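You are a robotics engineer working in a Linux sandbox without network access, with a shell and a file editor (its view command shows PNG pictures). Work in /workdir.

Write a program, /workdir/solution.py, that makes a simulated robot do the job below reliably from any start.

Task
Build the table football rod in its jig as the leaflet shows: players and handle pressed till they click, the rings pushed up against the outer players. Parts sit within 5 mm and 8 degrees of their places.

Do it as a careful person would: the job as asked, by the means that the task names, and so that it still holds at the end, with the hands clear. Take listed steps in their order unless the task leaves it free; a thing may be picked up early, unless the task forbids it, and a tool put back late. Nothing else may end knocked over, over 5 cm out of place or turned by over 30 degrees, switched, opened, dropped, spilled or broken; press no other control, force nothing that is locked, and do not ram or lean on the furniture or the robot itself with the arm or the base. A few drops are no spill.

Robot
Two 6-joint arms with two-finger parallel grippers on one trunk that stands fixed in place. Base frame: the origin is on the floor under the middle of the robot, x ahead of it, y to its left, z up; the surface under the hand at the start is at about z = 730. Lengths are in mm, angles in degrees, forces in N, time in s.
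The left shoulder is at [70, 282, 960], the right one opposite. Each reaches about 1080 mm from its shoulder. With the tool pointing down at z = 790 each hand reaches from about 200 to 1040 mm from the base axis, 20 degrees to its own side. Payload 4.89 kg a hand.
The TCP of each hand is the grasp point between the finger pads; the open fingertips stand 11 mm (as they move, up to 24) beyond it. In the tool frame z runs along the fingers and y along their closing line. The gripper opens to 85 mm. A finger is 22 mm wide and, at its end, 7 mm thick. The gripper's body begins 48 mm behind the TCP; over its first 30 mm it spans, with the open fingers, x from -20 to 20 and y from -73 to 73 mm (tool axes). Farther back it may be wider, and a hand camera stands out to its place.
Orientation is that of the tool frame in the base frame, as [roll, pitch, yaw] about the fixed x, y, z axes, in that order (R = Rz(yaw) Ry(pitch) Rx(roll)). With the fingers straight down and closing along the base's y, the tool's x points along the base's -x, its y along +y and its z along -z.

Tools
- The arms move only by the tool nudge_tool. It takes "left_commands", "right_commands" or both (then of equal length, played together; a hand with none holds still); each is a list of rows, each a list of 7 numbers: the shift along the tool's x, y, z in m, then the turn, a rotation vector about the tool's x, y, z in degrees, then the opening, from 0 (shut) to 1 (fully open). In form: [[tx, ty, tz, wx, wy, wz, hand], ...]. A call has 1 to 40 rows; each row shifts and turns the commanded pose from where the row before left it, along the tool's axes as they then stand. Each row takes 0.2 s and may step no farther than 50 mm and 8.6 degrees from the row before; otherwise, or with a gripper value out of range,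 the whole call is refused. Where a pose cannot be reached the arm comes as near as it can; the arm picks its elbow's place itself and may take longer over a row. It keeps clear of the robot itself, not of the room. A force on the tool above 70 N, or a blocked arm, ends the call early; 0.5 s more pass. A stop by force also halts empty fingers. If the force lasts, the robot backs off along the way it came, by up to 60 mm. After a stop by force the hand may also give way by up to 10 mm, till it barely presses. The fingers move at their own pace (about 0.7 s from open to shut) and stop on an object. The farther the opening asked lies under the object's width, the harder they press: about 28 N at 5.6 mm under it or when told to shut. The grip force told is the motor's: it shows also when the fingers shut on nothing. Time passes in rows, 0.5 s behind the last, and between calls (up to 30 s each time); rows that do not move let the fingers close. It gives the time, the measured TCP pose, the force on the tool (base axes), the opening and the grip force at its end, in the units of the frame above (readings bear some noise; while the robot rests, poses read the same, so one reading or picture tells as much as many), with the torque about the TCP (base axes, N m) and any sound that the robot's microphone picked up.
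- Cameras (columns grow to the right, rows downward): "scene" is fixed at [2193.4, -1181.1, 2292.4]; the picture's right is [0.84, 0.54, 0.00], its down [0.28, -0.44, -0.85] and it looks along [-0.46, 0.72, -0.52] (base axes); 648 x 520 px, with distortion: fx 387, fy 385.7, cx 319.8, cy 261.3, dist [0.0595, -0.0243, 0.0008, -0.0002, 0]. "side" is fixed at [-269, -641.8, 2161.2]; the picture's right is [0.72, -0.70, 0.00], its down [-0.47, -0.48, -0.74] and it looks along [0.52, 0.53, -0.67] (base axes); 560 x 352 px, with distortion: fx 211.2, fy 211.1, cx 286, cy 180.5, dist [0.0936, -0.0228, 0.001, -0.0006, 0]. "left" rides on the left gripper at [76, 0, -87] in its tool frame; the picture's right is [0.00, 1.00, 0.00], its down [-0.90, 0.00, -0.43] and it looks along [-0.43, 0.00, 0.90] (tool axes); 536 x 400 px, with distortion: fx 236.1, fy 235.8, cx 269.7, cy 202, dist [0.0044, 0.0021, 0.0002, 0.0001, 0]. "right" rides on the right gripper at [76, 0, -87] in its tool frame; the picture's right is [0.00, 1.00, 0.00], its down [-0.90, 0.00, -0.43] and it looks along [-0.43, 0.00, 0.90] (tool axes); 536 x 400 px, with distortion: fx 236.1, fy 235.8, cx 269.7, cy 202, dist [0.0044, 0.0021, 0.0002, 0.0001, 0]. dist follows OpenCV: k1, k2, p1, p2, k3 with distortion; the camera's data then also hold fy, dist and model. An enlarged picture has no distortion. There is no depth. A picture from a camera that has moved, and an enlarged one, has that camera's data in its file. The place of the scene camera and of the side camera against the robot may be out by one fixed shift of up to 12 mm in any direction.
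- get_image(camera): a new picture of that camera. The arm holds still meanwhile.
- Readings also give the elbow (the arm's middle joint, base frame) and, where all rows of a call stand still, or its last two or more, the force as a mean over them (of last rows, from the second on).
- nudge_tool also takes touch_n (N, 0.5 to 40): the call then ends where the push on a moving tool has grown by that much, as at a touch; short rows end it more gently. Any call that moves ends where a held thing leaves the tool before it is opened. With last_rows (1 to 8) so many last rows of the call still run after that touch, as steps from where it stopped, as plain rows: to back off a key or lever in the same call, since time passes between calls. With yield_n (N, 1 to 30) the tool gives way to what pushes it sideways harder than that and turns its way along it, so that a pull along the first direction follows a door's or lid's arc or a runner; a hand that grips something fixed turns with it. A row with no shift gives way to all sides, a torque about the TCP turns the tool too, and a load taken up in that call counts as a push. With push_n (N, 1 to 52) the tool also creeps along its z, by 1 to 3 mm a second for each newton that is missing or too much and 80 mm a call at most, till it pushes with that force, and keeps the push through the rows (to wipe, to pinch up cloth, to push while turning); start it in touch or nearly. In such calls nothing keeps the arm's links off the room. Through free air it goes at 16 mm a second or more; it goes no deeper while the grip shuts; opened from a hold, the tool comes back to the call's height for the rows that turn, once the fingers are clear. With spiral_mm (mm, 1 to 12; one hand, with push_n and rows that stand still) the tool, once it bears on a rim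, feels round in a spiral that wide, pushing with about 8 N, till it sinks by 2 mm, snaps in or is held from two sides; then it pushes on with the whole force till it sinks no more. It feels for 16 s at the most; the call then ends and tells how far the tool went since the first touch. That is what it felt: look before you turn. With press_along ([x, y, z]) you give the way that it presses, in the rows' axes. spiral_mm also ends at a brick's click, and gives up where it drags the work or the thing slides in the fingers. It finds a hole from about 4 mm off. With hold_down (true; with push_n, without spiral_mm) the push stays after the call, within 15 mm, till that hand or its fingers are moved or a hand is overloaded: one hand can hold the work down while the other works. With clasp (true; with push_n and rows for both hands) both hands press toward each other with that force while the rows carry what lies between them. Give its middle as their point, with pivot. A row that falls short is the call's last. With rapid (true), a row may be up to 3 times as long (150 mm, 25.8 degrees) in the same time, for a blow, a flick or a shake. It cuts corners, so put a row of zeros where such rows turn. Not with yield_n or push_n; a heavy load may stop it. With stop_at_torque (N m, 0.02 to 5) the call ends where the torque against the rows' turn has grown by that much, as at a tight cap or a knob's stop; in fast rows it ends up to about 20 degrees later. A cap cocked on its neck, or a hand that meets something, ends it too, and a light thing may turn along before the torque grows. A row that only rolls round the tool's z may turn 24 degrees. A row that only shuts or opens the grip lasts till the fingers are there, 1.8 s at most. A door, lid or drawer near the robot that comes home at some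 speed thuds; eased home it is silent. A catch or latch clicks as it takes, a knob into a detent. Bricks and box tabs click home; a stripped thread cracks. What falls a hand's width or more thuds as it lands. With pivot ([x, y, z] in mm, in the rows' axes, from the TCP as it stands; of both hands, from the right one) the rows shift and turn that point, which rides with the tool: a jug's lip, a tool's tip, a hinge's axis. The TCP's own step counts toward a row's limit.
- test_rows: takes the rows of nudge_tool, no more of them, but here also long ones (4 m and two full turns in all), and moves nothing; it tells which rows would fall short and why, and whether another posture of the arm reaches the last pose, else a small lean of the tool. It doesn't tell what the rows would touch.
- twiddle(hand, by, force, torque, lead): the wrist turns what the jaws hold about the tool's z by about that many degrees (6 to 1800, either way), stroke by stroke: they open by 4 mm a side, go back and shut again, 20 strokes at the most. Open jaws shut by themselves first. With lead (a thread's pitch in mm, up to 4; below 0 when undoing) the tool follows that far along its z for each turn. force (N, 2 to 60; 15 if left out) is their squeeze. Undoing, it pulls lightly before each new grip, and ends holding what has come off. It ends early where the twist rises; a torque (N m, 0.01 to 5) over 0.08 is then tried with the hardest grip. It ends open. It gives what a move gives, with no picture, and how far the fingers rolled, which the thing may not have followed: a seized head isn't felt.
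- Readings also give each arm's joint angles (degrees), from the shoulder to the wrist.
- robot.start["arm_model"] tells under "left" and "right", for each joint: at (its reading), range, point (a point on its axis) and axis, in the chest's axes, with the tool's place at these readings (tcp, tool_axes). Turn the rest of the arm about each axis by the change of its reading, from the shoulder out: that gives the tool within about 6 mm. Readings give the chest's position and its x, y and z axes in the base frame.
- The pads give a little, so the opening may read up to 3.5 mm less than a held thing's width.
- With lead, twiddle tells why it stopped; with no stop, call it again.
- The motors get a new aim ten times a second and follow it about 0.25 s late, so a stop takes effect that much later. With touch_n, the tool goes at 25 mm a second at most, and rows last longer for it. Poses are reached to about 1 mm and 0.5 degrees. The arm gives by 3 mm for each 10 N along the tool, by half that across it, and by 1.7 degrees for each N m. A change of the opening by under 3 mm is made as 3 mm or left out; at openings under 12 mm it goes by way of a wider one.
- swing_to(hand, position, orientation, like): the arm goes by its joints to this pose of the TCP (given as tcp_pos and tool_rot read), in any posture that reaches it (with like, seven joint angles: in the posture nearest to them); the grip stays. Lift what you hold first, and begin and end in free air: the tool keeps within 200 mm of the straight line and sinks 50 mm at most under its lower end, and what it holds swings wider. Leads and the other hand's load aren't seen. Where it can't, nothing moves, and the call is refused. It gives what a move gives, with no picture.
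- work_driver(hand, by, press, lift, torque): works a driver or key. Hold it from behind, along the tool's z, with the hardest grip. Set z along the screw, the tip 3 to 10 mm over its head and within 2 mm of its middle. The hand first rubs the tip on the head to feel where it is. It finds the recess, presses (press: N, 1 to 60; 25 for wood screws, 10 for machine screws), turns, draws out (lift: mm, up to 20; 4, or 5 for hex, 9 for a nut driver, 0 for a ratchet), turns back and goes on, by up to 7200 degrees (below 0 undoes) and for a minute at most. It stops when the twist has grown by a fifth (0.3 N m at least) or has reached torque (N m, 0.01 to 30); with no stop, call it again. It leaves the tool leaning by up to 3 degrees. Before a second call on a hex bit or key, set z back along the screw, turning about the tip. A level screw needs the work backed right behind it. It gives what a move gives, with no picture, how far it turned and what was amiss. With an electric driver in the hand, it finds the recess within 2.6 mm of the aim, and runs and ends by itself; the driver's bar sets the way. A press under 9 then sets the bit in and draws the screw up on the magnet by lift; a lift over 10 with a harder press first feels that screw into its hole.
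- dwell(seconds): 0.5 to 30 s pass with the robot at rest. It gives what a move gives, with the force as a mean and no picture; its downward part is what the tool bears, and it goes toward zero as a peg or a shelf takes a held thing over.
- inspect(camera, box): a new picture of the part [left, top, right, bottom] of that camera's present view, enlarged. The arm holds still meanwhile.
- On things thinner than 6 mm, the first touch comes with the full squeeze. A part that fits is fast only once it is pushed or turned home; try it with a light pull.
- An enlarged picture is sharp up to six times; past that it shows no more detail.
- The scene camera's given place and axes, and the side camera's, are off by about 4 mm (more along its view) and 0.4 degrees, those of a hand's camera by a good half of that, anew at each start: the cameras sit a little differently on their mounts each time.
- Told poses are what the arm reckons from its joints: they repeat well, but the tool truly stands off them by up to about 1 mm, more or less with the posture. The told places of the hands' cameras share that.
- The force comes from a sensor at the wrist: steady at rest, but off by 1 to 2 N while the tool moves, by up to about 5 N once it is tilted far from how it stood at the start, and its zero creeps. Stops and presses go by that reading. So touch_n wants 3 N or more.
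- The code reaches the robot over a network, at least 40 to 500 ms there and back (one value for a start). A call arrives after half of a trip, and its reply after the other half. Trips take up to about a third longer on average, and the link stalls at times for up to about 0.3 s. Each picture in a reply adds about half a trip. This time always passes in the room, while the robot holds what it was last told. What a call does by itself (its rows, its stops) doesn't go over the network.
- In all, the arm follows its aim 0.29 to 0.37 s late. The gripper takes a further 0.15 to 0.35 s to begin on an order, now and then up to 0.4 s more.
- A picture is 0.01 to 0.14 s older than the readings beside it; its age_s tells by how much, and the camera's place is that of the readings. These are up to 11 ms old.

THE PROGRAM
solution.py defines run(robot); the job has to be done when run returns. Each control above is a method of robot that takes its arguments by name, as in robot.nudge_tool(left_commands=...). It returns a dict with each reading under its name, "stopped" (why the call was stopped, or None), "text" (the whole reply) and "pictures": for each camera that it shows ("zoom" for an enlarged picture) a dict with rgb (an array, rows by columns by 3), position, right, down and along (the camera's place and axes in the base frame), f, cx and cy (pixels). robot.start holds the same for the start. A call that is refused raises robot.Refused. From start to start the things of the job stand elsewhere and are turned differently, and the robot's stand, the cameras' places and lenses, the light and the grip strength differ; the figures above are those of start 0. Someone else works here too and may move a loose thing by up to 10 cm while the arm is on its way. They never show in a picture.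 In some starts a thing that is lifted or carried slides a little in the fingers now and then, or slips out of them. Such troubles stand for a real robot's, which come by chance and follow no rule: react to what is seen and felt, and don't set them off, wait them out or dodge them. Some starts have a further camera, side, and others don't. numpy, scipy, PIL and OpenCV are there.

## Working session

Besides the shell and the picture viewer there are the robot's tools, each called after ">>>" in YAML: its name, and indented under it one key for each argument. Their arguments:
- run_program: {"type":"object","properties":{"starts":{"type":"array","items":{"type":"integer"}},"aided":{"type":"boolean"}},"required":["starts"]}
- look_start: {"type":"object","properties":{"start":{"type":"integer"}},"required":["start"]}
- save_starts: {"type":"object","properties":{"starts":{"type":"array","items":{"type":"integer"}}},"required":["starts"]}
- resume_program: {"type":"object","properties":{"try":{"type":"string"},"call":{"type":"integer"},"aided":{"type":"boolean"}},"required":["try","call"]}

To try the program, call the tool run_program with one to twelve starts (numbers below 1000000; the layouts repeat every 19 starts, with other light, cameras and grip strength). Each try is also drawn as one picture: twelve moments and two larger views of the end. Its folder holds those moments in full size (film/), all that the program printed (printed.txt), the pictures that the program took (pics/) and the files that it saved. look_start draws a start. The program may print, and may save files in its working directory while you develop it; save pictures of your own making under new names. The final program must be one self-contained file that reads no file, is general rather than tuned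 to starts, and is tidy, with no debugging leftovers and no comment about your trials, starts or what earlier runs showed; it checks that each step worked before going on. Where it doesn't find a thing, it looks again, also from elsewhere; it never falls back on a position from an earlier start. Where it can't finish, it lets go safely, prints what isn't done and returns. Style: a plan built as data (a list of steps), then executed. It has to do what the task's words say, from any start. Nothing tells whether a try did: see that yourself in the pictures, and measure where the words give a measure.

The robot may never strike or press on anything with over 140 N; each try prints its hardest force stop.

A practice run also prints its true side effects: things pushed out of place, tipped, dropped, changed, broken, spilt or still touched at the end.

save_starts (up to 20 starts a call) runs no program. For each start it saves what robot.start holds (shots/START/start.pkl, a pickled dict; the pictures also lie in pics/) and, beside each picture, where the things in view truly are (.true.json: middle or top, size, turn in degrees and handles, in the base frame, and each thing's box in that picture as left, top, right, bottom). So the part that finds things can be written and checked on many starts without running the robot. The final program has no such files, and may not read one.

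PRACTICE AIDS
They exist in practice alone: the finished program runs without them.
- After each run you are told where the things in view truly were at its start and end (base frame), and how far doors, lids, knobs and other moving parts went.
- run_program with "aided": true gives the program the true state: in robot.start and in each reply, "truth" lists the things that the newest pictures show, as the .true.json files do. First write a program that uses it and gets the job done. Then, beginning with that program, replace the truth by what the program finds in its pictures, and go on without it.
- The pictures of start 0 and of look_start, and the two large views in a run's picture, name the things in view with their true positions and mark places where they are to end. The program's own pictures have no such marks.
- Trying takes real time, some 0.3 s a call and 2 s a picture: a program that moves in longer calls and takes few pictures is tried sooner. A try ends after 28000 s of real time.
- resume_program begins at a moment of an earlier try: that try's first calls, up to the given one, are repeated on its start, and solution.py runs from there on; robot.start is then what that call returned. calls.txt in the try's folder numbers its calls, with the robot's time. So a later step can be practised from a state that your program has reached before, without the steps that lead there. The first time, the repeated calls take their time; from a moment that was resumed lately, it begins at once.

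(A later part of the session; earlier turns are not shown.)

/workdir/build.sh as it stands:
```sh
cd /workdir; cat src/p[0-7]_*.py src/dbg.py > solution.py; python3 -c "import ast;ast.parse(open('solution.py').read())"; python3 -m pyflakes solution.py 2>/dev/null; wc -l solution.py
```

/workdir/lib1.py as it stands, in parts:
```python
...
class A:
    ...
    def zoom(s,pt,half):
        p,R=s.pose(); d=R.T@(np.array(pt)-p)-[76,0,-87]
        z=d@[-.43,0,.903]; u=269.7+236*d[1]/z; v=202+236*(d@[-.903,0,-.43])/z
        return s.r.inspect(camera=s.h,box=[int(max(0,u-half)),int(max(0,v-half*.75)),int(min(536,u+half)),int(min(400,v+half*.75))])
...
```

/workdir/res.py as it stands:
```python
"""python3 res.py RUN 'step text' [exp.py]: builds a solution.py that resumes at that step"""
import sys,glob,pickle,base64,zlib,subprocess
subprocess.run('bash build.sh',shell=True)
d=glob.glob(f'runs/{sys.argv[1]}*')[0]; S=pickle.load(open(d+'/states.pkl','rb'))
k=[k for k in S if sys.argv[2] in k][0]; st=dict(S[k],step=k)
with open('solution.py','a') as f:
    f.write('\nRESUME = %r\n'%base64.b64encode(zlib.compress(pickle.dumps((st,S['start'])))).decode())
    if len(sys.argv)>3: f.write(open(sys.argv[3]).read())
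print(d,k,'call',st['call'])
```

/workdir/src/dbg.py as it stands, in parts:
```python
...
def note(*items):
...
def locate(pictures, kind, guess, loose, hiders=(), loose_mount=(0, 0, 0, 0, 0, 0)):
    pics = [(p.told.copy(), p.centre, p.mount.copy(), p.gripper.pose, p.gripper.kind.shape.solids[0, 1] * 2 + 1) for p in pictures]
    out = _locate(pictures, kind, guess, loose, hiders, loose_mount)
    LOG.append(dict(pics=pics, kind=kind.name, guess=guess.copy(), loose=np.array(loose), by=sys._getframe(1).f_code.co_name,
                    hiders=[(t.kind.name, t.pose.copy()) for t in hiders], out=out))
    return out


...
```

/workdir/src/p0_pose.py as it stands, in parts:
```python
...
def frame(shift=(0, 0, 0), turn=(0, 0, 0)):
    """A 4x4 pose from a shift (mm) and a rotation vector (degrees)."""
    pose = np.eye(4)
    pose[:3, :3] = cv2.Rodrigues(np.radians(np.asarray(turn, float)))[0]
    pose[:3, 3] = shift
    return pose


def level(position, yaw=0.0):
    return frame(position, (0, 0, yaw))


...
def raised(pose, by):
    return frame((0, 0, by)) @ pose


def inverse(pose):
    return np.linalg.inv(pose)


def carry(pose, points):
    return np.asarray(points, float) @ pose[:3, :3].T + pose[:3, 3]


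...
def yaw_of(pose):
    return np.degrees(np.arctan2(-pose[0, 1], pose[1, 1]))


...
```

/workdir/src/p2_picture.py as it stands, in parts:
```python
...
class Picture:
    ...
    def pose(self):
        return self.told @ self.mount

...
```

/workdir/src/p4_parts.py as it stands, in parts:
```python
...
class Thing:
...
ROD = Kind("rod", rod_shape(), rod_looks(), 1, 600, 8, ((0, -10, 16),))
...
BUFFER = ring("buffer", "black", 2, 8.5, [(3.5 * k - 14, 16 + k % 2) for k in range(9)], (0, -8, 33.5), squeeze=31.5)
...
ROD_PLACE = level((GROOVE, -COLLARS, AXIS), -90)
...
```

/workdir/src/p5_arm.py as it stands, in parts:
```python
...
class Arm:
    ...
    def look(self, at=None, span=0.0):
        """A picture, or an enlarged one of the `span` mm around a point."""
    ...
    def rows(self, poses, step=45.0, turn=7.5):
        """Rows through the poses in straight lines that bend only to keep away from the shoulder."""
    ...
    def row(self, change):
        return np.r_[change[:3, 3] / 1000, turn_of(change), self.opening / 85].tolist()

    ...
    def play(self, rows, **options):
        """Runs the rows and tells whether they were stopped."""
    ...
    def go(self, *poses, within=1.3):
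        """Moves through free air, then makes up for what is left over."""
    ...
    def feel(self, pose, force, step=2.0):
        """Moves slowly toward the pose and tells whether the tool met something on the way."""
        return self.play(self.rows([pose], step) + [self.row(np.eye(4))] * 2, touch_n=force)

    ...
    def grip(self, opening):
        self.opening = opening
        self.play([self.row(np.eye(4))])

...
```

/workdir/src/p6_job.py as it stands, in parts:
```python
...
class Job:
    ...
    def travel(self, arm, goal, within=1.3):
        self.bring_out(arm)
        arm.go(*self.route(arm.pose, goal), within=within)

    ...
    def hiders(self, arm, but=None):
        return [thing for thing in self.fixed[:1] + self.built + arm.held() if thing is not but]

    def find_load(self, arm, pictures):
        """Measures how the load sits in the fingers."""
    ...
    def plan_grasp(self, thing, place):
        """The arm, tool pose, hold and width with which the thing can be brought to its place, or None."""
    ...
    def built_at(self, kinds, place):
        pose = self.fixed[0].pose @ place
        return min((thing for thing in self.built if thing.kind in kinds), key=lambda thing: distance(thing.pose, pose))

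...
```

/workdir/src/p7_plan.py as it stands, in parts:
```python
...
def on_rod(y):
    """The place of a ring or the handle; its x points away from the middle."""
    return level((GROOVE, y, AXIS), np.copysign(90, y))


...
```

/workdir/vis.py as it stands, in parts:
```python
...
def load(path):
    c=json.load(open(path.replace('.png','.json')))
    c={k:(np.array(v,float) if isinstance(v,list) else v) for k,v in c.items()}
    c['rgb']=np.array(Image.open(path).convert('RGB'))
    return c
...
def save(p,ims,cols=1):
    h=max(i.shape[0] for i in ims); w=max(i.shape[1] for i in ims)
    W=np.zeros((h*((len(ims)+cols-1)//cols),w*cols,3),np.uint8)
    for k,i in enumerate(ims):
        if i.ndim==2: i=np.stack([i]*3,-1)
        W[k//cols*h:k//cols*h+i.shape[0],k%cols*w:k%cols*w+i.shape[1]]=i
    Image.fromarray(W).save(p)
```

```bash
cd /workdir; ls runs | tail -20; cat runs/022_start4*/notes.txt | head -150; ls runs/022_start4*
```

```text
017_start1
018_start0
018_start1
018_start2
018_start3
018_start4
018_start5
018_start6
018_start7
018_start8
018_start9
019_start1
020_start1
021_start0
021_start2
021_start3
021_start6
022_start4
022_start5
022_start7
AT call 0 cpu 1.15
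STEP find the jig and the parts
felt -0.02
calibrate left (606.4 -40.6 730.0 | 0.0 0.1 0.1) 0.70 (-1.1 -0.7 0.5 | -0.1 0.1 -0.1)
felt 1.22
calibrate right (606.0 -41.3 730.3 | 0.0 0.1 -0.2) 0.71 (-1.1 -2.6 -3.2 | -0.2 -0.2 0.0)
survey 
    jig (606.0 -41.3 730.3 | 0.0 0.1 -0.2) 
    leaflet (898.0 -76.0 730.3 | 0.0 0.0 0.0) 
    rod (782.3 -81.8 758.1 | -0.0 -0.0 -90.1) 
    back shell (464.6 -184.7 728.6 | -0.0 -0.0 -109.9) 
    front shell (478.8 -31.7 729.2 | 0.0 0.0 -81.5) 
    back shell (505.3 352.4 729.6 | 0.0 0.0 20.0) 
    back shell (544.7 -401.0 730.6 | 0.0 0.0 -79.4) 
    front shell (462.9 145.3 729.4 | -0.0 -0.0 -120.4) 
    front shell (584.3 -560.9 730.6 | 0.0 0.0 -35.1) 
    buffer (723.1 -140.7 750.0 | 0.0 0.0 89.8) 
    bearing (723.6 4.6 753.2 | 0.0 0.0 87.8) 
    buffer (723.3 -75.4 750.2 | 0.0 0.0 90.6) 
    spacer (722.4 148.2 749.8 | 0.0 0.0 88.6) 
    spacer (721.9 73.3 751.0 | 0.0 0.0 89.8) 
    handle (722.7 -256.3 749.3 | -0.0 -0.0 -90.1)
AT call 36 cpu 31.30
STEP lay the left back shell
look back shell (0.6 0.2 0.0 | 0.0 0.0 0.8) 0.73
look back shell (0.3 0.3 -0.0 | 0.0 0.0 0.0) 0.68
grasp left (491.5 347.6 757.0 | 32.5 -176.9 -0.3) 27.90 at (505.9 353.2 730.0 | 0.0 0.0 20.8)
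      TRUE player back shell [606.0, 149.0, 794.0] -90.00 0 [785.0, 803.0]
load back shell (0.5 -0.8 -0.2 | 0.0 -0.0 0.0) 0.70 wide (1.4 -0.7 -0.4 | 0.0 -1.9 0.3) 0.71
target (0.8 -0.0 -0.0 | 0.0 -0.0 -0.0) 0.68
  near (0.2 -0.4 -0.7 | 0.0 -0.0 -0.1)
  near (0.2 -0.3 -0.2 | 0.0 -0.0 -0.1)
seat (0.2 -0.2 0.2 | 0.0 -0.0 -0.1) [0.4 0.0 0.9]
      TRUE player back shell [606.0, 150.0, 770.0] -90.00 0 [761.0, 779.0]
confirm back shell (-0.9 0.2 -0.1 | 0.0 -0.1 0.2) 0.68
AT call 57 cpu 32.50
STEP lay the middle back shell
look back shell (-0.0 0.3 0.0 | 0.0 0.0 0.2) 0.82
look back shell (-0.0 0.0 -0.0 | 0.0 0.0 -0.0) 0.87
grasp right (470.1 -170.8 757.2 | 147.0 103.9 0.2) 27.90 at (464.8 -184.7 730.2 | -0.0 -0.0 -109.7)
      TRUE player back shell [606.0, -41.0, 793.0] -90.00 0 [784.0, 803.0]
load back shell (0.2 -0.0 0.1 | -0.0 -0.3 -0.1) 0.85 wide (1.1 -0.1 0.5 | -0.0 -3.4 -0.2) 0.80
target (-0.1 0.2 -0.0 | 0.0 -0.0 0.0) 0.66
  near (-0.0 -0.3 -0.1 | 0.2 -0.1 -0.2)
  near (0.1 0.0 0.3 | 0.2 -0.1 -0.2)
seat (-0.2 0.2 -0.2 | 0.1 -0.3 -0.2) [0.4 0.6 -0.1]
      TRUE player back shell [606.0, -40.0, 770.0] -90.00 0 [761.0, 779.0]
confirm back shell (-0.8 -0.2 0.8 | 0.0 -0.1 -0.4) 0.71
AT call 78 cpu 33.86
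STEP lay the right back shell
look back shell (-1.1 -0.1 0.0 | 0.0 0.0 -0.2) 0.80
look back shell (-0.2 -0.2 -0.0 | 0.0 0.0 0.0) 0.83
grasp right (542.0 -385.2 757.2 | -115.2 -138.3 0.0) 27.90 at (544.2 -399.9 730.2 | 0.0 0.0 -79.5)
      TRUE player back shell [606.0, -231.0, 794.0] -91.00 0 [785.0, 803.0]
load back shell (-0.1 -0.1 0.0 | 0.0 -0.4 -0.1) 0.77 wide (0.5 -0.1 -0.5 | 0.0 -2.0 -0.1) 0.78
target (-0.1 0.2 -0.0 | 0.0 -0.0 0.0) 0.76
  near (0.2 0.1 -0.3 | 0.0 -0.3 -0.0)
  near (0.1 -0.0 0.2 | 0.0 -0.3 -0.1)
seat (-0.3 -0.0 -0.3 | 0.0 -0.1 -0.0) [0.0 0.8 0.0]
      TRUE player back shell [606.0, -230.0, 770.0] -90.00 0 [761.0, 779.0]
confirm back shell (-0.6 0.0 1.4 | 0.0 0.1 0.6) 0.63
AT call 97 cpu 35.37
STEP make room for the rod
AT call 97 cpu 35.66
STEP lay the rod
look rod (-0.0 -0.5 0.2 | 0.0 0.0 -0.0) 0.99
look rod (0.1 -0.2 -0.2 | 0.0 0.0 -0.1) 1.00
grasp right (778.8 -81.8 771.9 | 121.1 120.5 12.7) 15.60 at (781.6 -81.8 758.1 | -0.0 -0.0 -90.2)
      TRUE football rod [626.0, -75.0, 799.0] -180.00 90 [787.0, 811.0]
load rod (-0.4 0.3 -0.1 | -0.0 -0.1 0.0) 0.89 wide (-0.3 0.3 0.0 | 0.0 -0.7 -0.0) 0.89
target (-0.3 -0.1 -0.1 | 0.0 -0.0 0.0) 0.85
  near (0.8 -0.1 0.2 | -0.2 0.3 0.2)
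  near (-0.1 0.2 0.3 | -0.3 0.3 0.2)
seat (-0.1 0.1 0.6 | -0.1 -0.2 -0.2) [0.3 0.5 -2.6]
      TRUE football rod [626.0, -75.0, 775.0] -180.00 90 [762.0, 787.0]
confirm rod (0.1 -0.1 -1.1 | -0.0 0.0 0.0) 0.81
AT call 116 cpu 37.60
STEP lay the left front shell
look front shell (0.4 0.8 0.0 | 0.0 0.0 -0.0) 0.79
look front shell (0.1 -0.3 0.0 | 0.0 0.0 -0.0) 0.78
grasp left (470.5 157.0 756.2 | -156.1 -89.2 -0.5) 27.90 at (463.0 144.6 730.0 | -0.0 -0.0 -120.5)
      CALL 129 248.90 stopped in row 6 (left hand): the held thing left the tool; the commanded pose is now the measured o 
Trouble in 'lay the left front shell': the front shell slipped out of the fingers
STEP lay the left front shell
      TRUE player front shell [427.0, 193.0, 737.0] -115.00 180 [730.0, 744.0]
look front shell (-0.1 0.1 0.0 | 0.0 0.0 0.0) 0.73
look front shell (0.7 -0.0 0.0 | 0.0 0.0 0.0) 0.73
grasp left (476.9 -17.1 756.5 | -117.3 -136.4 -0.1) 27.90 at (479.0 -32.2 730.0 | 0.0 0.0 -81.4)
      TRUE player front shell [605.0, 107.0, 806.0] -90.00 0 [799.0, 813.0]
load front shell (-0.0 -0.5 0.0 | 0.0 -0.4 -0.0) 0.69 wide (0.5 -0.5 -0.7 | -0.0 -1.5 0.1) 0.73
target (-0.4 0.3 0.0 | 0.0 0.0 0.3) 0.64
  near (0.3 0.1 0.3 | 0.1 -0.0 0.0)
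  near (0.4 -0.1 0.6 | 0.1 -0.0 0.1)
seat (-0.6 -0.2 -0.9 | 0.1 -0.1 0.1) [0.7 -0.2 1.8]
      TRUE player front shell [606.0, 150.0, 783.0] -90.00 1 [775.0, 791.0]
confirm front shell (0.3 -0.5 1.3 | 0.0 -0.4 -0.3) 0.68
AT call 150 cpu 39.94
STEP press the left front shell
      CALL 159 287.60 None heard: snap
press 1.20 True -0.00
AT call 165 cpu 40.01
STEP lay the middle front shell
look front shell (-0.7 0.2 0.0 | 0.0 0.0 -0.0) 0.90
look front shell (-0.3 -0.0 0.0 | 0.0 0.0 -0.0) 0.82
grasp right (571.1 -552.0 756.7 | -54.5 -171.3 0.1) 27.90 at (583.6 -560.2 730.3 | 0.0 0.0 -35.2)
      TRUE player front shell [606.0, -83.0, 806.0] -90.00 0 [799.0, 813.0]
load front shell (0.2 0.2 0.2 | 0.0 -0.4 0.2) 0.83 wide (0.6 0.1 -0.2 | 0.0 -1.6 0.2) 0.78
target (0.0 0.3 0.0 | 0.0 -0.0 0.3) 0.81
  near (0.1 -0.1 -0.1 | 0.0 0.1 -0.3)
  near (0.1 0.1 0.0 | 0.0 0.0 -0.3)
seat (-0.0 0.1 -1.5 | 0.0 -0.1 -0.3) [0.1 0.7 0.7]
      TRUE player front shell [606.0, -40.0, 783.0] -89.00 1 [775.0, 791.0]
confirm front shell (-0.5 -0.3 1.6 | -0.0 0.5 0.2) 0.79
AT call 186 cpu 41.48
STEP press the middle front shell
      CALL 195 336.40 None heard: snap
press 1.33 True 0.13
AT call 201 cpu 41.54
STEP lay the right front shell
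survey 
    jig (606.0 -41.3 730.3 | 0.0 0.1 -0.2) 
    leaflet (898.0 -76.0 730.3 | 0.0 0.0 0.0) 
    buffer (723.4 -141.2 749.9 | -0.0 -0.0 -94.2) 
    bearing (723.7 3.4 752.0 | 0.0 0.0 91.4) 
    buffer (722.1 -76.0 751.6 | 0.0 0.0 90.1) 
    spacer (721.8 148.5 749.9 | 0.0 0.0 92.9) 
    spacer (722.6 73.4 749.9 | 0.0 0.0 89.3) 
    handle (721.9 -256.3 748.7 | 0.0 0.0 -89.1)
survey 
    jig (606.0 -41.3 730.3 | 0.0 0.1 -0.2) 
    leaflet (898.0 -76.0 730.3 | 0.0 0.0 0.0) 
    buffer (722.7 -75.9 752.8 | 0.0 0.0 94.6) 
    buffer (722.1 -138.1 751.5 | 0.0 0.0 178.5) 
    bearing (724.1 3.8 751.7 | 0.0 0.0 90.3) 
    spacer (723.7 72.6 750.4 | 0.0 0.0 91.4) 
    spacer (723.5 147.7 750.0 | 0.0 0.0 91.4) 
    handle (722.4 -255.9 749.5 | -0.0 -0.0 -90.7)
survey 
    jig (606.0 -41.3 730.3 | 0.0 0.1 -0.2) 
    leaflet (898.0 -76.0 730.3 | 0.0 0.0 0.0) 
    buffer (722.8 -140.6 750.5 | 0.0 0.0 87.4) 
    bearing (723.7 3.4 751.6 | 0.0 0.0 92.7) 
    buffer (724.5 -75.8 747.6 | 0.0 0.0 91.9) 
    spacer (721.5 148.6 750.4 | 0.0 0.0 94.0) 
    spacer (434.1 188.9 747.8 | 0.0 0.0 151.5) 
    handle (722.2 -256.1 748.9 | 0.0 0.0 -89.7)
survey 
    jig (606.0 -41.3 730.3 | 0.0 0.1 -0.2) 
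    leaflet (898.0 -76.0 730.3 | 0.0 0.0 0.0) 
    buffer (722.4 -138.1 750.7 | 0.0 0.0 177.4) 
calls.txt
film
film.png
log.pkl
notes.txt
pics
printed.txt
solution.py
states.pkl
```

```bash
cd /workdir; cat rp.py vis.py mont.py dev.py | head -150; grep -n "CALL\|width\|Trouble" runs/02[012]*/notes.txt | grep -v snap | head -60
```

```text
from dev import *
import pickle
KINDS={k.name:k for k in (JIG,LEAFLET,BACK,FRONT,ROD,SPACER,BUFFER,BEARING,HANDLE)}
class Run:
    def __init__(s,name):
        s.dir=glob.glob(f'runs/{name}*')[0]; s.log=pickle.load(open(s.dir+'/log.pkl','rb'))
        s.files=[(f,json.load(open(f))) for f in sorted(glob.glob(s.dir+'/pics/*.json')) if 'true' not in f]
    def pic(s,rec):
        told,centre,mount,tool,w=rec
        c=[f for f,j in s.files if np.abs(np.array(j['position'])-told[:3,3]).max()<.01 and abs(j['cx']-centre[0])<.01 and abs(j['cy']-centre[1])<.01]
        p=Picture(vis.load(c[-1].replace('.json','.png')),mount.copy(),Thing(Kind('g',gripper_shape(w)),tool)); p.path=c[-1]; return p
    def args(s,i):
        e=s.log[i]; return [s.pic(r) for r in e['pics']],KINDS[e['kind']],e['guess'],e['loose'],[Thing(KINDS[k],T) for k,T in e['hiders']]
    def list(s,by=None):
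        for i,e in enumerate(s.log):
            if e['by'] not in ('recognise','<genexpr>','find_jig','calibrate') and (by is None or e['by'] in by): print(i,e['by'],e['kind'],os.path.basename(s.pic(e['pics'][0]).path),six(inverse(e['guess'])@e['out'][0]),round(e['out'][1],2))
    def show(s,i,scale=1.5,more=()):
        pics,kind,guess,loose,hid=s.args(i); p=pics[0]
        im=cv2.resize((255*(p.rgb/255.)**.7).astype(np.uint8),None,fx=scale,fy=scale,interpolation=cv2.INTER_CUBIC)
        for j,col in zip((i,*more),((0,255,255),(255,255,0),(255,0,255))):
            _,kind,_,_,hid=s.args(j)
            a,b=p.visible_edges(Thing(kind,s.log[j]['out'][0]),hid)
            for u,v in zip(p.project(a*.8+b*.2),p.project(a*.2+b*.8)):
                f=lambda q: tuple(int(round(c*16)) for c in ((q+.5)*scale-.5))
                cv2.line(im,f(u),f(v),col,1,cv2.LINE_AA,4)
        return im
import numpy as np, json, cv2
from PIL import Image
def load(path):
    c=json.load(open(path.replace('.png','.json')))
    c={k:(np.array(v,float) if isinstance(v,list) else v) for k,v in c.items()}
    c['rgb']=np.array(Image.open(path).convert('RGB'))
    return c
def proj(c,P):
    d=np.asarray(P,float)-c['position']
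    z=d@c['along']; x=d@c['right']/z; y=d@c['down']/z
    if 'dist' in c:
        k1,k2,p1,p2,k3=c['dist']; r2=x*x+y*y; k=1+k1*r2+k2*r2*r2+k3*r2**3
        x,y=x*k+2*p1*x*y+p2*(r2+2*x*x), y*k+p1*(r2+2*y*y)+2*p2*x*y
    return np.stack([c['cx']+c['f']*x,c['cy']+c.get('fy',c['f'])*y],-1)
def ortho(c,o,a,b,ar,br,res,grid=10):
    """plane through o with axes a (image right), b (image up)"""
    A=np.arange(ar[0],ar[1],res); Bv=np.arange(br[1],br[0],-res)
    P=np.array(o,float)+A[None,:,None]*np.array(a,float)+Bv[:,None,None]*np.array(b,float)
    uv=proj(c,P).astype(np.float32)
    im=cv2.remap(c['rgb'],uv[...,0],uv[...,1],cv2.INTER_CUBIC)
    im=(255*(im/255.)**0.7).astype(np.uint8)
    if grid:
        ov=im.copy()
        for x in np.arange(np.ceil(ar[0]/grid)*grid,ar[1],grid):
            u=int(round((x-ar[0])/res)); cv2.line(ov,(u,0),(u,im.shape[0]),(0,255,255),1); 
        for y in np.arange(np.ceil(br[0]/grid)*grid,br[1],grid):
            v=int(round((br[1]-y)/res)); cv2.line(ov,(0,v),(im.shape[1],v),(0,255,255),1)
        im=cv2.addWeighted(im,.75,ov,.25,0)
        for x in np.arange(np.ceil(ar[0]/grid)*grid,ar[1],grid):
            u=int(round((x-ar[0])/res)); cv2.putText(im,str(int(x)),(u+1,10),0,.33,(255,255,0),1)
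        for y in np.arange(np.ceil(br[0]/grid)*grid,br[1],grid):
            v=int(round((br[1]-y)/res)); cv2.putText(im,str(int(y)),(0,v-1),0,.33,(255,255,0),1)
    return im
def save(p,ims,cols=1):
    h=max(i.shape[0] for i in ims); w=max(i.shape[1] for i in ims)
    W=np.zeros((h*((len(ims)+cols-1)//cols),w*cols,3),np.uint8)
    for k,i in enumerate(ims):
        if i.ndim==2: i=np.stack([i]*3,-1)
        W[k//cols*h:k//cols*h+i.shape[0],k%cols*w:k%cols*w+i.shape[1]]=i
    Image.fromarray(W).save(p)
import sys
from PIL import Image
out,cols,rotf=sys.argv[1],int(sys.argv[2]),int(sys.argv[3]); fs=sys.argv[4:]
ims=[Image.open(f).convert('RGB') for f in fs]
w=max(i.width for i in ims);h=max(i.height for i in ims)
W=Image.new('RGB',(w*cols,h*((len(ims)+cols-1)//cols)))
for k,i in enumerate(ims): W.paste(i.rotate(180) if rotf else i,(k%cols*w,k//cols*h))
W.save(out)
import glob,json,os,re,time,sys
import vis
for f in sorted(glob.glob('/workdir/src/p[0-4]_*.py')): exec(compile(open(f).read(),f,'exec'))
np.set_printoptions(suppress=True,precision=2,linewidth=200)
MOUNT=np.eye(4); MOUNT[:3,:3]=Rotation.from_matrix(np.array([[0,1,0],[-.9028,0,-.4301],[-.4301,0,.9028]]).T).as_matrix(); MOUNT[:3,3]=[75.5,0,-87.1]
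def getpic(path,mount=None,opening=85):
    p=Picture(vis.load(path),np.eye(4) if mount is None else mount,None); p.gripper=Thing(Kind("g",gripper_shape(opening)),p.told@inverse(MOUNT)); p.path=path
    return p
def survey(n):
    fs=sorted(f for f in glob.glob(f'runs/018_start{n}/pics/0*.png') if not f.split('/')[-1].startswith('000'))
    M={'left':np.eye(4),'right':np.eye(4)}
    P=[getpic(f,M['left' if 'left' in f else 'right']) for f in fs]
    return [P[i] for i in (0,1,2,3,8,9)],P[4:8],P[10:14],json.load(open(f'runs/018_start{n}/truth.json'))
def draw(p,bodies,scale=1.5,gamma=.7):
    im=cv2.resize((255*(p.rgb/255.)**gamma).astype(np.uint8),None,fx=scale,fy=scale,interpolation=cv2.INTER_CUBIC)
    for k,t in enumerate(bodies):
        a,b=p.visible_edges(t,bodies[:k]+bodies[k+1:])
        for u,v in zip(p.project(a*.8+b*.2),p.project(a*.2+b*.8)):
            f=lambda q: tuple(int(round(c*16)) for c in ((q+.5)*scale-.5))
            cv2.line(im,f(u),f(v),(0,255,255),1,cv2.LINE_AA,4)
    return im
def six(T): return np.r_[T[:3,3],turn_of(T)]
runs/022_start4/notes.txt:82:      CALL 129 248.90 stopped in row 6 (left hand): the held thing left the tool; the commanded pose is now the measured o 
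runs/022_start4/notes.txt:83:Trouble in 'lay the left front shell': the front shell slipped out of the fingers
runs/022_start4/notes.txt:156:Trouble in 'lay the right front shell': no front shell is to be found
runs/022_start4/notes.txt:194:Trouble in 'lay the right front shell': no front shell is to be found
runs/022_start4/notes.txt:232:Trouble in 'lay the right front shell': no front shell is to be found
runs/022_start4/notes.txt:270:Trouble in 'lay the right front shell': no front shell is to be found
runs/022_start5/notes.txt:145:width 30.00
runs/022_start5/notes.txt:146:Trouble in 'thread the left buffer': the fingers missed the buffer
```

```bash
cd /workdir; cat > exp1.py <<'EOF'


def experiment(job, spy):
    place = on_rod(233)
    thing = sorted((t for t in job.loose if t.kind is BUFFER), key=lambda t: -t.pose[1, 3])[0]
    arm, tool, hold, width = job.plan_grasp(thing, place)
    arm.opening = 44
    job.travel(arm, raised(tool, 32))
    pic = arm.look(thing.pose[:3, 3], 50)
    thing.pose, s = locate([pic], BUFFER, thing.pose, (3, 3, 2, 0, 0, 3), job.hiders(arm))
    arm, tool, hold, width = job.plan_grasp(thing, place)
    arm.go(raised(tool, 20), tool)
    def st(tag):
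        r = spy.last
        note(tag, r[arm.side + "_grip_width"], r[arm.side + "_grasp_force"], str(r["stopped"])[:60], r["clock"])
    for sq in (31.5, 31.5, 31, 30.5, 30, 29, 28, 26, 0):
        arm.grip(sq); st("close %.1f" % sq)
        arm.play([arm.row(np.eye(4))] * 3); st("   wait")
        arm.play(arm.rows([raised(tool, 12)])); st("   up")
        pic = arm.look(carry(arm.pose @ hold, (0, 0, 0)), 40)
        note([ (t["centre"], t["size"]) for t in spy.truth if "buffer" in t["name"]])
        arm.play(arm.rows([tool])); st("   down")
        arm.grip(44); st("   open")
    note(spy.last["text"])
EOF
python3 res.py 022_start5 'thread the left buffer' exp1.py; sed -n 135,175p runs/022_start5/notes.txt
```

```text
1300 solution.py
runs/022_start5 thread the left buffer call 242
load spacer (-0.4 0.7 -0.6 | 0.0 -0.2 -0.0) 0.85 wide (0.1 0.7 -1.4 | 0.0 -0.0 -0.0) 0.85
rod (-0.6 -0.4 -0.0 | -0.0 -0.0 -0.0) 0.81
enter 0 0 False (12.1 -0.2 0.1 | 0.0 0.0 -0.1) [0.1 0.0 0.7]
slide False (-1.5 -0.0 -0.0 | 0.0 -0.3 -0.1) [-0.2 3.6 0.4]
      TRUE spacer [626.0, 122.0, 774.0] 1.00 90 [755.0, 793.0]
gap spacer (0.2 0.4 -0.0 | -0.0 -0.3 0.1) 0.98 0.79
AT call 242 cpu 42.70
STEP thread the left buffer
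look buffer (0.6 2.9 1.2 | 0.0 0.0 -0.5) 0.92
look buffer (0.1 0.1 0.1 | 0.0 0.0 0.1) 0.89
width 30.00
Trouble in 'thread the left buffer': the fingers missed the buffer
STEP thread the left buffer
look buffer (0.3 -0.1 -0.1 | 0.0 0.0 -0.1) 0.92
look buffer (0.3 0.1 0.1 | 0.0 0.0 -0.0) 0.88
grasp left (721.2 -123.5 766.2 | -127.1 127.3 -0.4) 32.70 at (721.0 -123.4 750.7 | 0.0 0.0 89.9)
      TRUE buffer [625.0, 200.0, 775.0] 145.00 90 [758.0, 792.0]
load buffer (0.1 0.6 -0.5 | 0.0 -0.2 -0.0) 0.76 wide (0.4 0.6 -0.9 | 0.0 -0.4 -0.0) 0.77
rod (-0.3 -0.7 -0.0 | -0.0 -0.0 -0.0) 0.99
enter 0 0 False (13.0 0.2 -0.0 | -0.1 -0.2 -0.0) [-0.2 -0.4 -0.6]
      TRUE buffer [625.0, 175.0, 775.0] 138.00 90 [758.0, 792.0]
load buffer (0.2 -0.4 -0.2 | 0.0 -0.1 0.2) 0.74 wide (0.4 -0.3 -0.4 | 0.0 -0.5 0.1) 0.73
slide False (-2.1 0.1 -0.5 | -0.0 -0.4 -0.1) [-0.3 4.7 -1.2]
      TRUE buffer [625.0, 143.0, 774.0] 2.00 90 [757.0, 791.0]
gap buffer (-0.9 0.3 -0.1 | 0.1 -0.5 0.3) 0.78 0.77
AT call 275 cpu 45.46
STEP thread the right spacer
look spacer (0.6 -1.6 -0.7 | 0.0 0.0 -0.3) 0.89
look spacer (0.4 0.2 -0.0 | 0.0 0.0 0.2) 0.85
grasp right (721.8 18.6 765.8 | -127.1 -127.3 0.1) 29.70 at (722.1 23.9 749.0 | 0.0 0.0 89.9)
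      TRUE spacer [625.0, -444.0, 774.0] 7.00 90 [759.0, 790.0]
load spacer (0.2 0.3 -0.4 | 0.0 -0.2 -0.2) 0.88 wide (0.4 0.4 -0.6 | -0.0 -0.2 -0.2) 0.88
rod (1.4 1.8 0.0 | -0.0 -0.0 0.0) 0.98
enter 0 0 False (11.6 0.7 1.0 | -0.1 0.2 -0.2) [-0.9 -0.1 0.3]
slide False (-1.4 -0.3 0.2 | 0.1 -0.3 -0.1) [-1.6 -5.7 0.1]
      TRUE spacer [626.0, -302.0, 774.0] -170.00 90 [759.0, 789.0]
gap spacer (0.4 0.1 -0.5 | -0.0 -0.2 0.2) 0.89 0.68
AT call 295 cpu 46.79
STEP thread the right buffer
look buffer (0.6 0.8 1.2 | 0.0 0.0 0.5) 0.95
look buffer (0.2 0.1 0.2 | 0.0 0.0 0.2) 0.89
```

>>> resume_program:
  try: "022_start5"
  call: 242
  aided: true

```text
start 5: the program ran to its end; ended at 436 s after 59 calls; force stops 0; side effects: none; picture: runs/023_start5/film.png
truly, at the start (base frame, mm): player back shell middle [522.0, 232.0, 739.0], turned 36.0 degrees; player back shell middle [465.0, -347.0, 739.0], turned 140.0 degrees; player back shell middle [674.0, -445.0, 739.0], turned -119.0 degrees; football rod middle [781.0, -130.0, 758.0], turned 0.0 degrees; spacer middle [721.0, 24.0, 749.0], turned 0.0 degrees; buffer middle [722.0, -124.0, 751.0], turned 91.0 degrees; spacer middle [721.0, 99.0, 749.0], turned 0.0 degrees; buffer middle [722.0, -189.0, 751.0], turned -90.0 degrees; bearing middle [722.0, -45.0, 753.0], turned -180.0 degrees; player front shell middle [663.0, 246.0, 737.0], turned -24.0 degrees; player front shell middle [461.0, 66.0, 737.0], turned 16.0 degrees; player front shell middle [590.0, -582.0, 737.0], turned -75.0 degrees; rod handle middle [722.0, -305.0, 750.0], turned -2.0 degrees
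truly, at the end (base frame, mm): player back shell middle [607.0, 99.0, 770.0], turned -90.0 degrees; player back shell middle [607.0, -89.0, 770.0], turned -90.0 degrees; player back shell middle [606.0, -280.0, 770.0], turned -90.0 degrees; football rod middle [626.0, -126.0, 775.0], turned -180.0 degrees; spacer middle [721.0, 24.0, 749.0], turned 0.0 degrees; buffer middle [722.0, -123.0, 751.0], turned -180.0 degrees; spacer middle [626.0, 122.0, 774.0], turned 1.0 degrees; buffer middle [722.0, -189.0, 751.0], turned -90.0 degrees; bearing middle [722.0, -45.0, 753.0], turned -180.0 degrees; player front shell middle [607.0, 99.0, 782.0], turned -90.0 degrees; player front shell middle [607.0, -90.0, 782.0], turned -90.0 degrees; player front shell middle [606.0, -280.0, 782.0], turned -90.0 degrees; rod handle middle [722.0, -305.0, 750.0], turned -2.0 degrees; leaflet middle [991.0, -13.0, 863.0], turned -88.0 degrees
```

```bash
cd /workdir; cat runs/023_start5/notes.txt; cat runs/023_start5/printed.txt | tail; ls runs/023_start5/pics
```

```text
close 31.5 32.30 3.80 None 379.30
   wait 32.30 4.30 None 380.60
   up 32.70 4.30 None 381.60
      TRUE buffer [721.0, -123.0, 762.0] 1.00 90 [745.0, 779.0]
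[([721.0, -123.0, 762.0], [34.0, 34.0, 28.0]), ([722.0, -189.0, 751.0], [34.0, 34.0, 28.0])]
   down 32.30 4.60 None 382.70
   open 44.60 0.00 None 384.00
close 31.5 32.30 3.80 None 385.40
   wait 32.30 3.70 None 386.70
   up 32.70 3.70 None 387.60
[([721.0, -124.0, 762.0], [34.0, 34.0, 28.0]), ([722.0, -189.0, 751.0], [34.0, 34.0, 28.0])]
   down 32.30 4.10 None 388.70
   open 44.60 0.10 None 390.10
      CALL 260 392.20 stopped in row 1 (left hand): the held thing left the tool; the commanded pose is now the measured o 
close 31.0 40.30 0.20 stopped in row 1 (left hand): the held thing left the tool;  392.20
   wait 32.30 4.80 None 393.60
   up 32.30 4.60 None 394.50
[([721.0, -124.0, 763.0], [34.0, 34.0, 28.0]), ([722.0, -189.0, 751.0], [34.0, 34.0, 28.0])]
   down 32.30 5.20 None 395.60
   open 43.90 0.20 None 396.80
      CALL 266 399.30 stopped in row 1 (left hand): the held thing left the tool; the commanded pose is now the measured o 
close 30.5 32.00 4.10 stopped in row 1 (left hand): the held thing left the tool;  399.30
   wait 32.00 5.10 None 400.60
   up 32.30 4.30 None 401.60
[([721.0, -124.0, 762.0], [34.0, 34.0, 28.0]), ([722.0, -189.0, 751.0], [34.0, 34.0, 28.0])]
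   down 32.30 4.80 None 402.60
   open 43.90 0.00 None 404.00
close 30.0 31.70 5.70 None 405.20
   wait 31.70 5.40 None 406.50
   up 31.70 5.40 None 407.40
[([721.0, -124.0, 763.0], [34.0, 34.0, 28.0]), ([722.0, -189.0, 751.0], [34.0, 34.0, 28.0])]
   down 31.70 5.20 None 408.50
   open 44.60 0.20 None 409.90
close 29.0 31.40 6.60 None 411.20
   wait 31.40 6.10 None 412.60
   up 31.40 6.40 None 413.50
[([721.0, -124.0, 763.0], [34.0, 34.0, 28.0]), ([722.0, -189.0, 751.0], [34.0, 34.0, 28.0])]
   down 31.40 6.80 None 414.60
   open 43.90 0.10 None 416.00
close 28.0 30.40 12.30 None 417.30
   wait 30.40 12.30 None 418.70
   up 30.40 12.50 None 419.60
[([721.0, -124.0, 763.0], [34.0, 34.0, 28.0]), ([722.0, -189.0, 751.0], [34.0, 34.0, 28.0])]
   down 30.40 12.10 None 420.70
   open 43.90 0.00 None 422.10
close 26.0 30.00 17.40 None 424.30
   wait 30.00 17.10 None 425.60
   up 29.70 17.20 None 426.60
[([722.0, -124.0, 762.0], [34.0, 34.0, 28.0]), ([722.0, -189.0, 751.0], [34.0, 34.0, 28.0])]
   down 29.70 16.50 None 427.70
   open 43.90 0.10 None 429.20
close 0.0 28.10 35.60 None 431.30
   wait 28.10 36.20 None 432.70
   up 28.10 35.90 None 433.60
[([721.0, -124.0, 763.0], [34.0, 34.0, 28.0]), ([722.0, -189.0, 751.0], [34.0, 34.0, 28.0])]
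   down 28.10 35.20 None 434.70
   open 43.90 0.10 None 436.00
clock: 436.0
left_tcp_pos: [720.9, -124.2, 766.4]
left_tool_rot: [-179.9, 0.3, -90.1]
left_wrist_force: [0.3, 0.2, -0.1]
left_mean force: [0.53, 0.34, -0.15]
left_moment: [-0.01, 0.06, 0.0]
left_grip_width: 43.9
left_grasp_force: 0.1
left_joint angles: [30.6, 63.5, 0.0, 47.6, 111.0, 90.3, 120.5]
left_elbow: [383.9, 221.1, 1150.1]
right_tcp_pos: [400.2, -560.2, 1039.8]
right_tool_rot: [180.0, -14.8, 179.9]
right_wrist_force: [-0.4, 0.1, 0.6]
right_mean force: [-0.36, 0.09, 0.61]
right_moment: [-0.04, -0.07, -0.03]
right_grip_width: 0.0
right_grasp_force: 30.0
right_joint angles: [-37.6, -10.4, 0.0, 112.7, 90.5, 99.0, -36.6]
right_elbow: [4.0, -368.2, 1378.1]
left joints allow a turn about the tool's z of: [290.0, -50.0]
chest position: [0.1, -0.1, 959.9]
chest axes: [[1.0, 0.0, 0.0], [0.0, 1.0, 0.0], [0.0, 0.0, 1.0]]
278_left.json
278_left.png
281_zoom.json
281_zoom.png
287_zoom.json
287_zoom.png
294_zoom.json
294_zoom.png
300_zoom.json
300_zoom.png
306_zoom.json
306_zoom.png
313_zoom.json
313_zoom.png
319_zoom.json
319_zoom.png
325_zoom.json
325_zoom.png
331_zoom.json
331_zoom.png
338_zoom.json
338_zoom.png
```

```bash
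cd /workdir; python3 - <<'EOF'
import glob,vis,numpy as np,cv2
fs=sorted(glob.glob('runs/023_start5/pics/*zoom.png'))[1:]
ims=[cv2.resize((255*(vis.load(f)['rgb']/255.)**.5).astype(np.uint8),(400,300)) for f in fs]
vis.save('v/a.png',ims,3)
EOF
```

```text
(no output)
```

View /workdir/v/a.png

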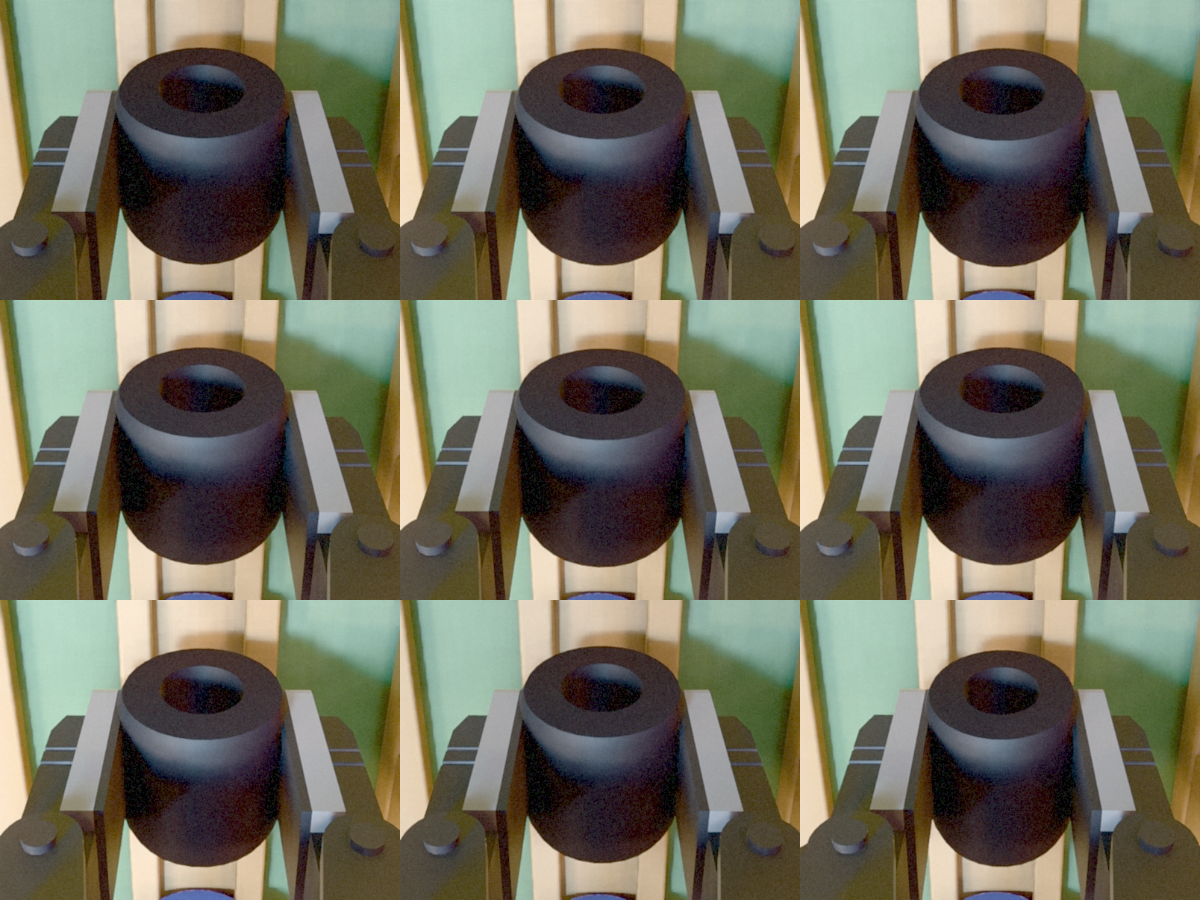

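```bash
cd /workdir; cat > exp1.py <<'EOF'


def experiment(job, spy):
    place = on_rod(233)
    thing = sorted((t for t in job.loose if t.kind is BUFFER), key=lambda t: -t.pose[1, 3])[0]
    arm, tool, hold, width = job.plan_grasp(thing, place)
    arm.opening = 44
    job.travel(arm, raised(tool, 32))
    pic = arm.look(thing.pose[:3, 3], 50)
    thing.pose, s = locate([pic], BUFFER, thing.pose, (3, 3, 2, 0, 0, 3), job.hiders(arm))
    arm, tool, hold, width = job.plan_grasp(thing, place)
    arm.go(raised(tool, 20), tool)
    def st(tag):
        r = spy.last
        note(tag, r[arm.side + "_grip_width"], r[arm.side + "_grasp_force"], str(r["stopped"])[:60], r["clock"], arm.force)
    arm.grip(30); st("close"); arm.grip(30); st("close")
    arm.load = Thing(BUFFER, hold); arm.least_width = 0
    job.loose.remove(thing)
    kind = BUFFER
    rod = job.built_at([ROD], ROD_PLACE)
    to_end = level((0, 0, 0), yaw_of(place) - yaw_of(ROD_PLACE)) @ frame((ROD.length / 2 + kind.length / 2, 0, 0))
    entry = arm.jig @ ROD_PLACE @ to_end
    def tool(depth, dy=0, dz=0):
        return entry @ frame((-depth, dy, dz)) @ inverse(arm.load.pose)
    job.travel(arm, tool(-12))
    for sq in (30, 27, 0):
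        arm.grip(sq); st("grip %d" % sq)
        pic = arm.look(carry(entry, (-9, 0, 0)), 48)
        job.find_load(arm, [pic])
        found, support = locate([pic], ROD, arm.jig @ ROD_PLACE, (2, 0.8, 0.2, 0, 0, 0), job.hiders(arm, but=rod))
        entry = found @ to_end
        arm.go(tool(-4))
        st("  before")
        t = arm.feel(tool(25), 12)
        st("  entered"); note(t, inverse(tool(0)) @ arm.pose)
        pic = arm.look(carry(entry, (-9, 0, 0)), 48)
        note([(t["centre"], t["tilt"]) for t in spy.truth if "buffer" in t["name"]])
        arm.go(tool(-12))
        st("  out")
EOF
python3 res.py 022_start5 'thread the left buffer' exp1.py
```

```text
1300 solution.py
runs/022_start5 thread the left buffer call 242
```

>>> resume_program:
  try: "022_start5"
  call: 242
  aided: true

```text
start 5: the program ran to its end; ended at 407 s after 26 calls; force stops 0; side effects: rod buffer l is still touched; picture: runs/024_start5/film.png
truly, at the start (base frame, mm): player back shell middle [522.0, 232.0, 739.0], turned 36.0 degrees; player back shell middle [465.0, -347.0, 739.0], turned 140.0 degrees; player back shell middle [674.0, -445.0, 739.0], turned -119.0 degrees; football rod middle [781.0, -130.0, 758.0], turned 0.0 degrees; spacer middle [721.0, 24.0, 749.0], turned 0.0 degrees; buffer middle [722.0, -124.0, 751.0], turned 91.0 degrees; spacer middle [721.0, 99.0, 749.0], turned 0.0 degrees; buffer middle [722.0, -189.0, 751.0], turned -90.0 degrees; bearing middle [722.0, -45.0, 753.0], turned -180.0 degrees; player front shell middle [663.0, 246.0, 737.0], turned -24.0 degrees; player front shell middle [461.0, 66.0, 737.0], turned 16.0 degrees; player front shell middle [590.0, -582.0, 737.0], turned -75.0 degrees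; rod handle middle [722.0, -305.0, 750.0], turned -2.0 degrees
truly, at the end (base frame, mm): player back shell middle [606.0, 99.0, 770.0], turned -90.0 degrees; player back shell middle [607.0, -90.0, 770.0], turned -90.0 degrees; player back shell middle [606.0, -280.0, 770.0], turned -90.0 degrees; football rod middle [625.0, -126.0, 775.0], turned -180.0 degrees; spacer middle [721.0, 24.0, 749.0], turned 0.0 degrees; buffer middle [625.0, 203.0, 776.0], turned -25.0 degrees; spacer middle [625.0, 125.0, 774.0], turned 0.0 degrees; buffer middle [722.0, -189.0, 751.0], turned -90.0 degrees; bearing middle [722.0, -45.0, 753.0], turned -180.0 degrees; player front shell middle [606.0, 99.0, 782.0], turned -90.0 degrees; player front shell middle [607.0, -90.0, 782.0], turned -90.0 degrees; player front shell middle [606.0, -280.0, 782.0], turned -90.0 degrees; rod handle middle [722.0, -305.0, 750.0], turned -2.0 degrees; leaflet middle [991.0, -13.0, 863.0], turned -88.0 degrees
```

```bash
cd /workdir; cat runs/024_start5/notes.txt; cat runs/024_start5/printed.txt | tail
```

```text
close 32.00 5.60 None 379.30 [1.9 0.9 1.4]
close 32.00 6.20 None 380.20 [2.0 0.5 1.5]
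grip 30 32.30 6.90 None 384.50 [0.9 0.3 -0.3]
      TRUE buffer [626.0, 200.0, 775.0] 16.00 90 [758.0, 792.0]
load buffer (0.3 0.2 -0.6 | -0.0 -0.1 0.0) 0.75 wide (0.8 0.3 -1.4 | -0.0 -0.3 -0.1) 0.78
  before 32.30 6.30 None 386.00 [0.5 0.9 -0.5]
  entered 33.70 12.60 None 390.20 [0.8 2.4 -2.0]
False (24.3 0.7 -0.1 | -0.1 -0.3 -0.2)
      TRUE buffer [625.0, 163.0, 776.0] 29.00 90 [759.0, 793.0]
[([625.0, 163.0, 776.0], 90), ([722.0, -189.0, 751.0], 90)]
  out 33.70 13.40 None 391.20 [0.4 0.2 -0.7]
grip 27 33.30 29.20 None 392.40 [0.0 0.4 -0.6]
      TRUE football rod [626.0, -123.0, 775.0] -180.00 90 [762.0, 787.0]
      TRUE spacer [625.0, 127.0, 774.0] 0.00 90 [755.0, 793.0]
load buffer (-0.2 0.4 0.2 | -0.0 -0.0 -0.0) 0.77 wide (-0.4 0.4 0.6 | -0.0 -0.2 -0.0) 0.81
  before 33.30 29.60 None 393.80 [0.4 1.1 -0.5]
  entered 33.30 29.80 None 397.90 [0.6 0.9 -0.7]
False (24.3 -0.7 0.5 | -0.1 -0.0 -0.2)
      TRUE buffer [626.0, 166.0, 775.0] -13.00 90 [758.0, 792.0]
[([626.0, 166.0, 775.0], 90), ([722.0, -189.0, 751.0], 90)]
  out 33.30 29.50 None 399.00 [0.3 0.3 -0.4]
grip 0 33.30 38.40 None 400.60 [0.4 0.0 -0.7]
      TRUE buffer [625.0, 203.0, 775.0] -14.00 90 [759.0, 792.0]
load buffer (-0.1 -0.0 0.0 | -0.0 -0.1 -0.0) 0.79 wide (-0.2 -0.0 0.2 | -0.0 -0.3 -0.0) 0.79
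  before 33.30 38.40 None 402.00 [0.5 1.1 -0.8]
  entered 33.30 38.30 None 406.20 [0.8 1.0 -1.0]
False (24.2 0.2 0.4 | 0.2 -0.0 0.2)
[([624.0, 166.0, 775.0], 90), ([722.0, -189.0, 751.0], 90)]
  out 33.30 37.90 None 407.20 [0.5 0.3 -0.7]
```

```bash
cd /workdir; sed -i 's/arm.grip(30); st("close"); arm.grip(30); st("close")/arm.grip(0); st("close"); arm.grip(0); st("close")/; s/for sq in (30, 27, 0):/for sq in (0, 27):/' exp1.py; python3 res.py 022_start5 'thread the left buffer' exp1.py
```

```text
1300 solution.py
runs/022_start5 thread the left buffer call 242
```

>>> resume_program:
  try: "022_start5"
  call: 242
  aided: true

```text
start 5: the program ran to its end; ended at 399 s after 21 calls; force stops 0; side effects: none; picture: runs/025_start5/film.png
truly, at the start (base frame, mm): player back shell middle [522.0, 232.0, 739.0], turned 36.0 degrees; player back shell middle [465.0, -347.0, 739.0], turned 140.0 degrees; player back shell middle [674.0, -445.0, 739.0], turned -119.0 degrees; football rod middle [781.0, -130.0, 758.0], turned 0.0 degrees; spacer middle [721.0, 24.0, 749.0], turned 0.0 degrees; buffer middle [722.0, -124.0, 751.0], turned 91.0 degrees; spacer middle [721.0, 99.0, 749.0], turned 0.0 degrees; buffer middle [722.0, -189.0, 751.0], turned -90.0 degrees; bearing middle [722.0, -45.0, 753.0], turned -180.0 degrees; player front shell middle [663.0, 246.0, 737.0], turned -24.0 degrees; player front shell middle [461.0, 66.0, 737.0], turned 16.0 degrees; player front shell middle [590.0, -582.0, 737.0], turned -75.0 degrees; rod handle middle [722.0, -305.0, 750.0], turned -2.0 degrees
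truly, at the end (base frame, mm): player back shell middle [607.0, 99.0, 770.0], turned -90.0 degrees; player back shell middle [607.0, -91.0, 770.0], turned -90.0 degrees; player back shell middle [606.0, -280.0, 770.0], turned -90.0 degrees; football rod middle [626.0, -127.0, 775.0], turned 180.0 degrees; spacer middle [721.0, 24.0, 749.0], turned 0.0 degrees; buffer middle [545.0, 206.0, 746.0], turned 176.0 degrees; spacer middle [626.0, 123.0, 774.0], turned 0.0 degrees; buffer middle [722.0, -189.0, 751.0], turned -90.0 degrees; bearing middle [722.0, -45.0, 753.0], turned -180.0 degrees; player front shell middle [607.0, 99.0, 782.0], turned -90.0 degrees; player front shell middle [607.0, -91.0, 782.0], turned -90.0 degrees; player front shell middle [606.0, -280.0, 782.0], turned -90.0 degrees; rod handle middle [722.0, -305.0, 750.0], turned -2.0 degrees; leaflet middle [991.0, -13.0, 863.0], turned -88.0 degrees
```

```bash
cd /workdir; cat runs/025_start5/notes.txt; cat runs/025_start5/printed.txt | tail
```

```text
close 28.40 38.90 None 380.10 [0.6 0.4 1.9]
close 28.40 38.50 None 381.00 [0.6 0.2 2.0]
grip 0 28.40 38.60 None 385.30 [0.1 0.3 -0.3]
      TRUE buffer [626.0, 202.0, 774.0] -23.00 90 [757.0, 791.0]
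load buffer (0.7 -0.9 -0.1 | -0.0 -0.0 -0.0) 0.56 wide (4.6 0.7 -6.6 | -0.0 1.1 0.0) 0.58
  before 28.40 38.80 None 386.80 [0.8 1.2 -0.5]
  entered 28.40 38.70 stopped in row 8 (left hand): the force on the tool changed  388.90 [0.1 2.3 -0.3]
True (2.0 -1.1 -0.3 | 0.0 -0.5 -0.3)
      TRUE buffer [625.0, 187.0, 775.0] 6.00 90 [758.0, 792.0]
[([625.0, 187.0, 775.0], 90), ([722.0, -189.0, 751.0], 90)]
  out 28.40 38.60 None 390.10 [0.4 0.3 -0.6]
grip 27 27.10 0.10 None 391.70 [0.0 0.0 -0.6]
      TRUE buffer [543.0, 206.0, 747.0] 176.00 90 [725.0, 769.0]
load buffer (2.2 -0.1 0.1 | 0.0 0.0 -0.0) 0.29 wide (3.1 0.1 -1.1 | 0.0 -0.4 -0.0) 0.30
  before 27.10 0.10 None 393.20 [0.7 0.8 -0.5]
  entered 27.10 0.00 None 397.40 [0.3 1.0 -0.4]
False (24.4 0.5 0.1 | -0.3 0.0 0.2)
[([545.0, 206.0, 746.0], 90), ([722.0, -189.0, 751.0], 90)]
  out 27.10 0.10 None 398.50 [0.2 0.3 -0.3]
```

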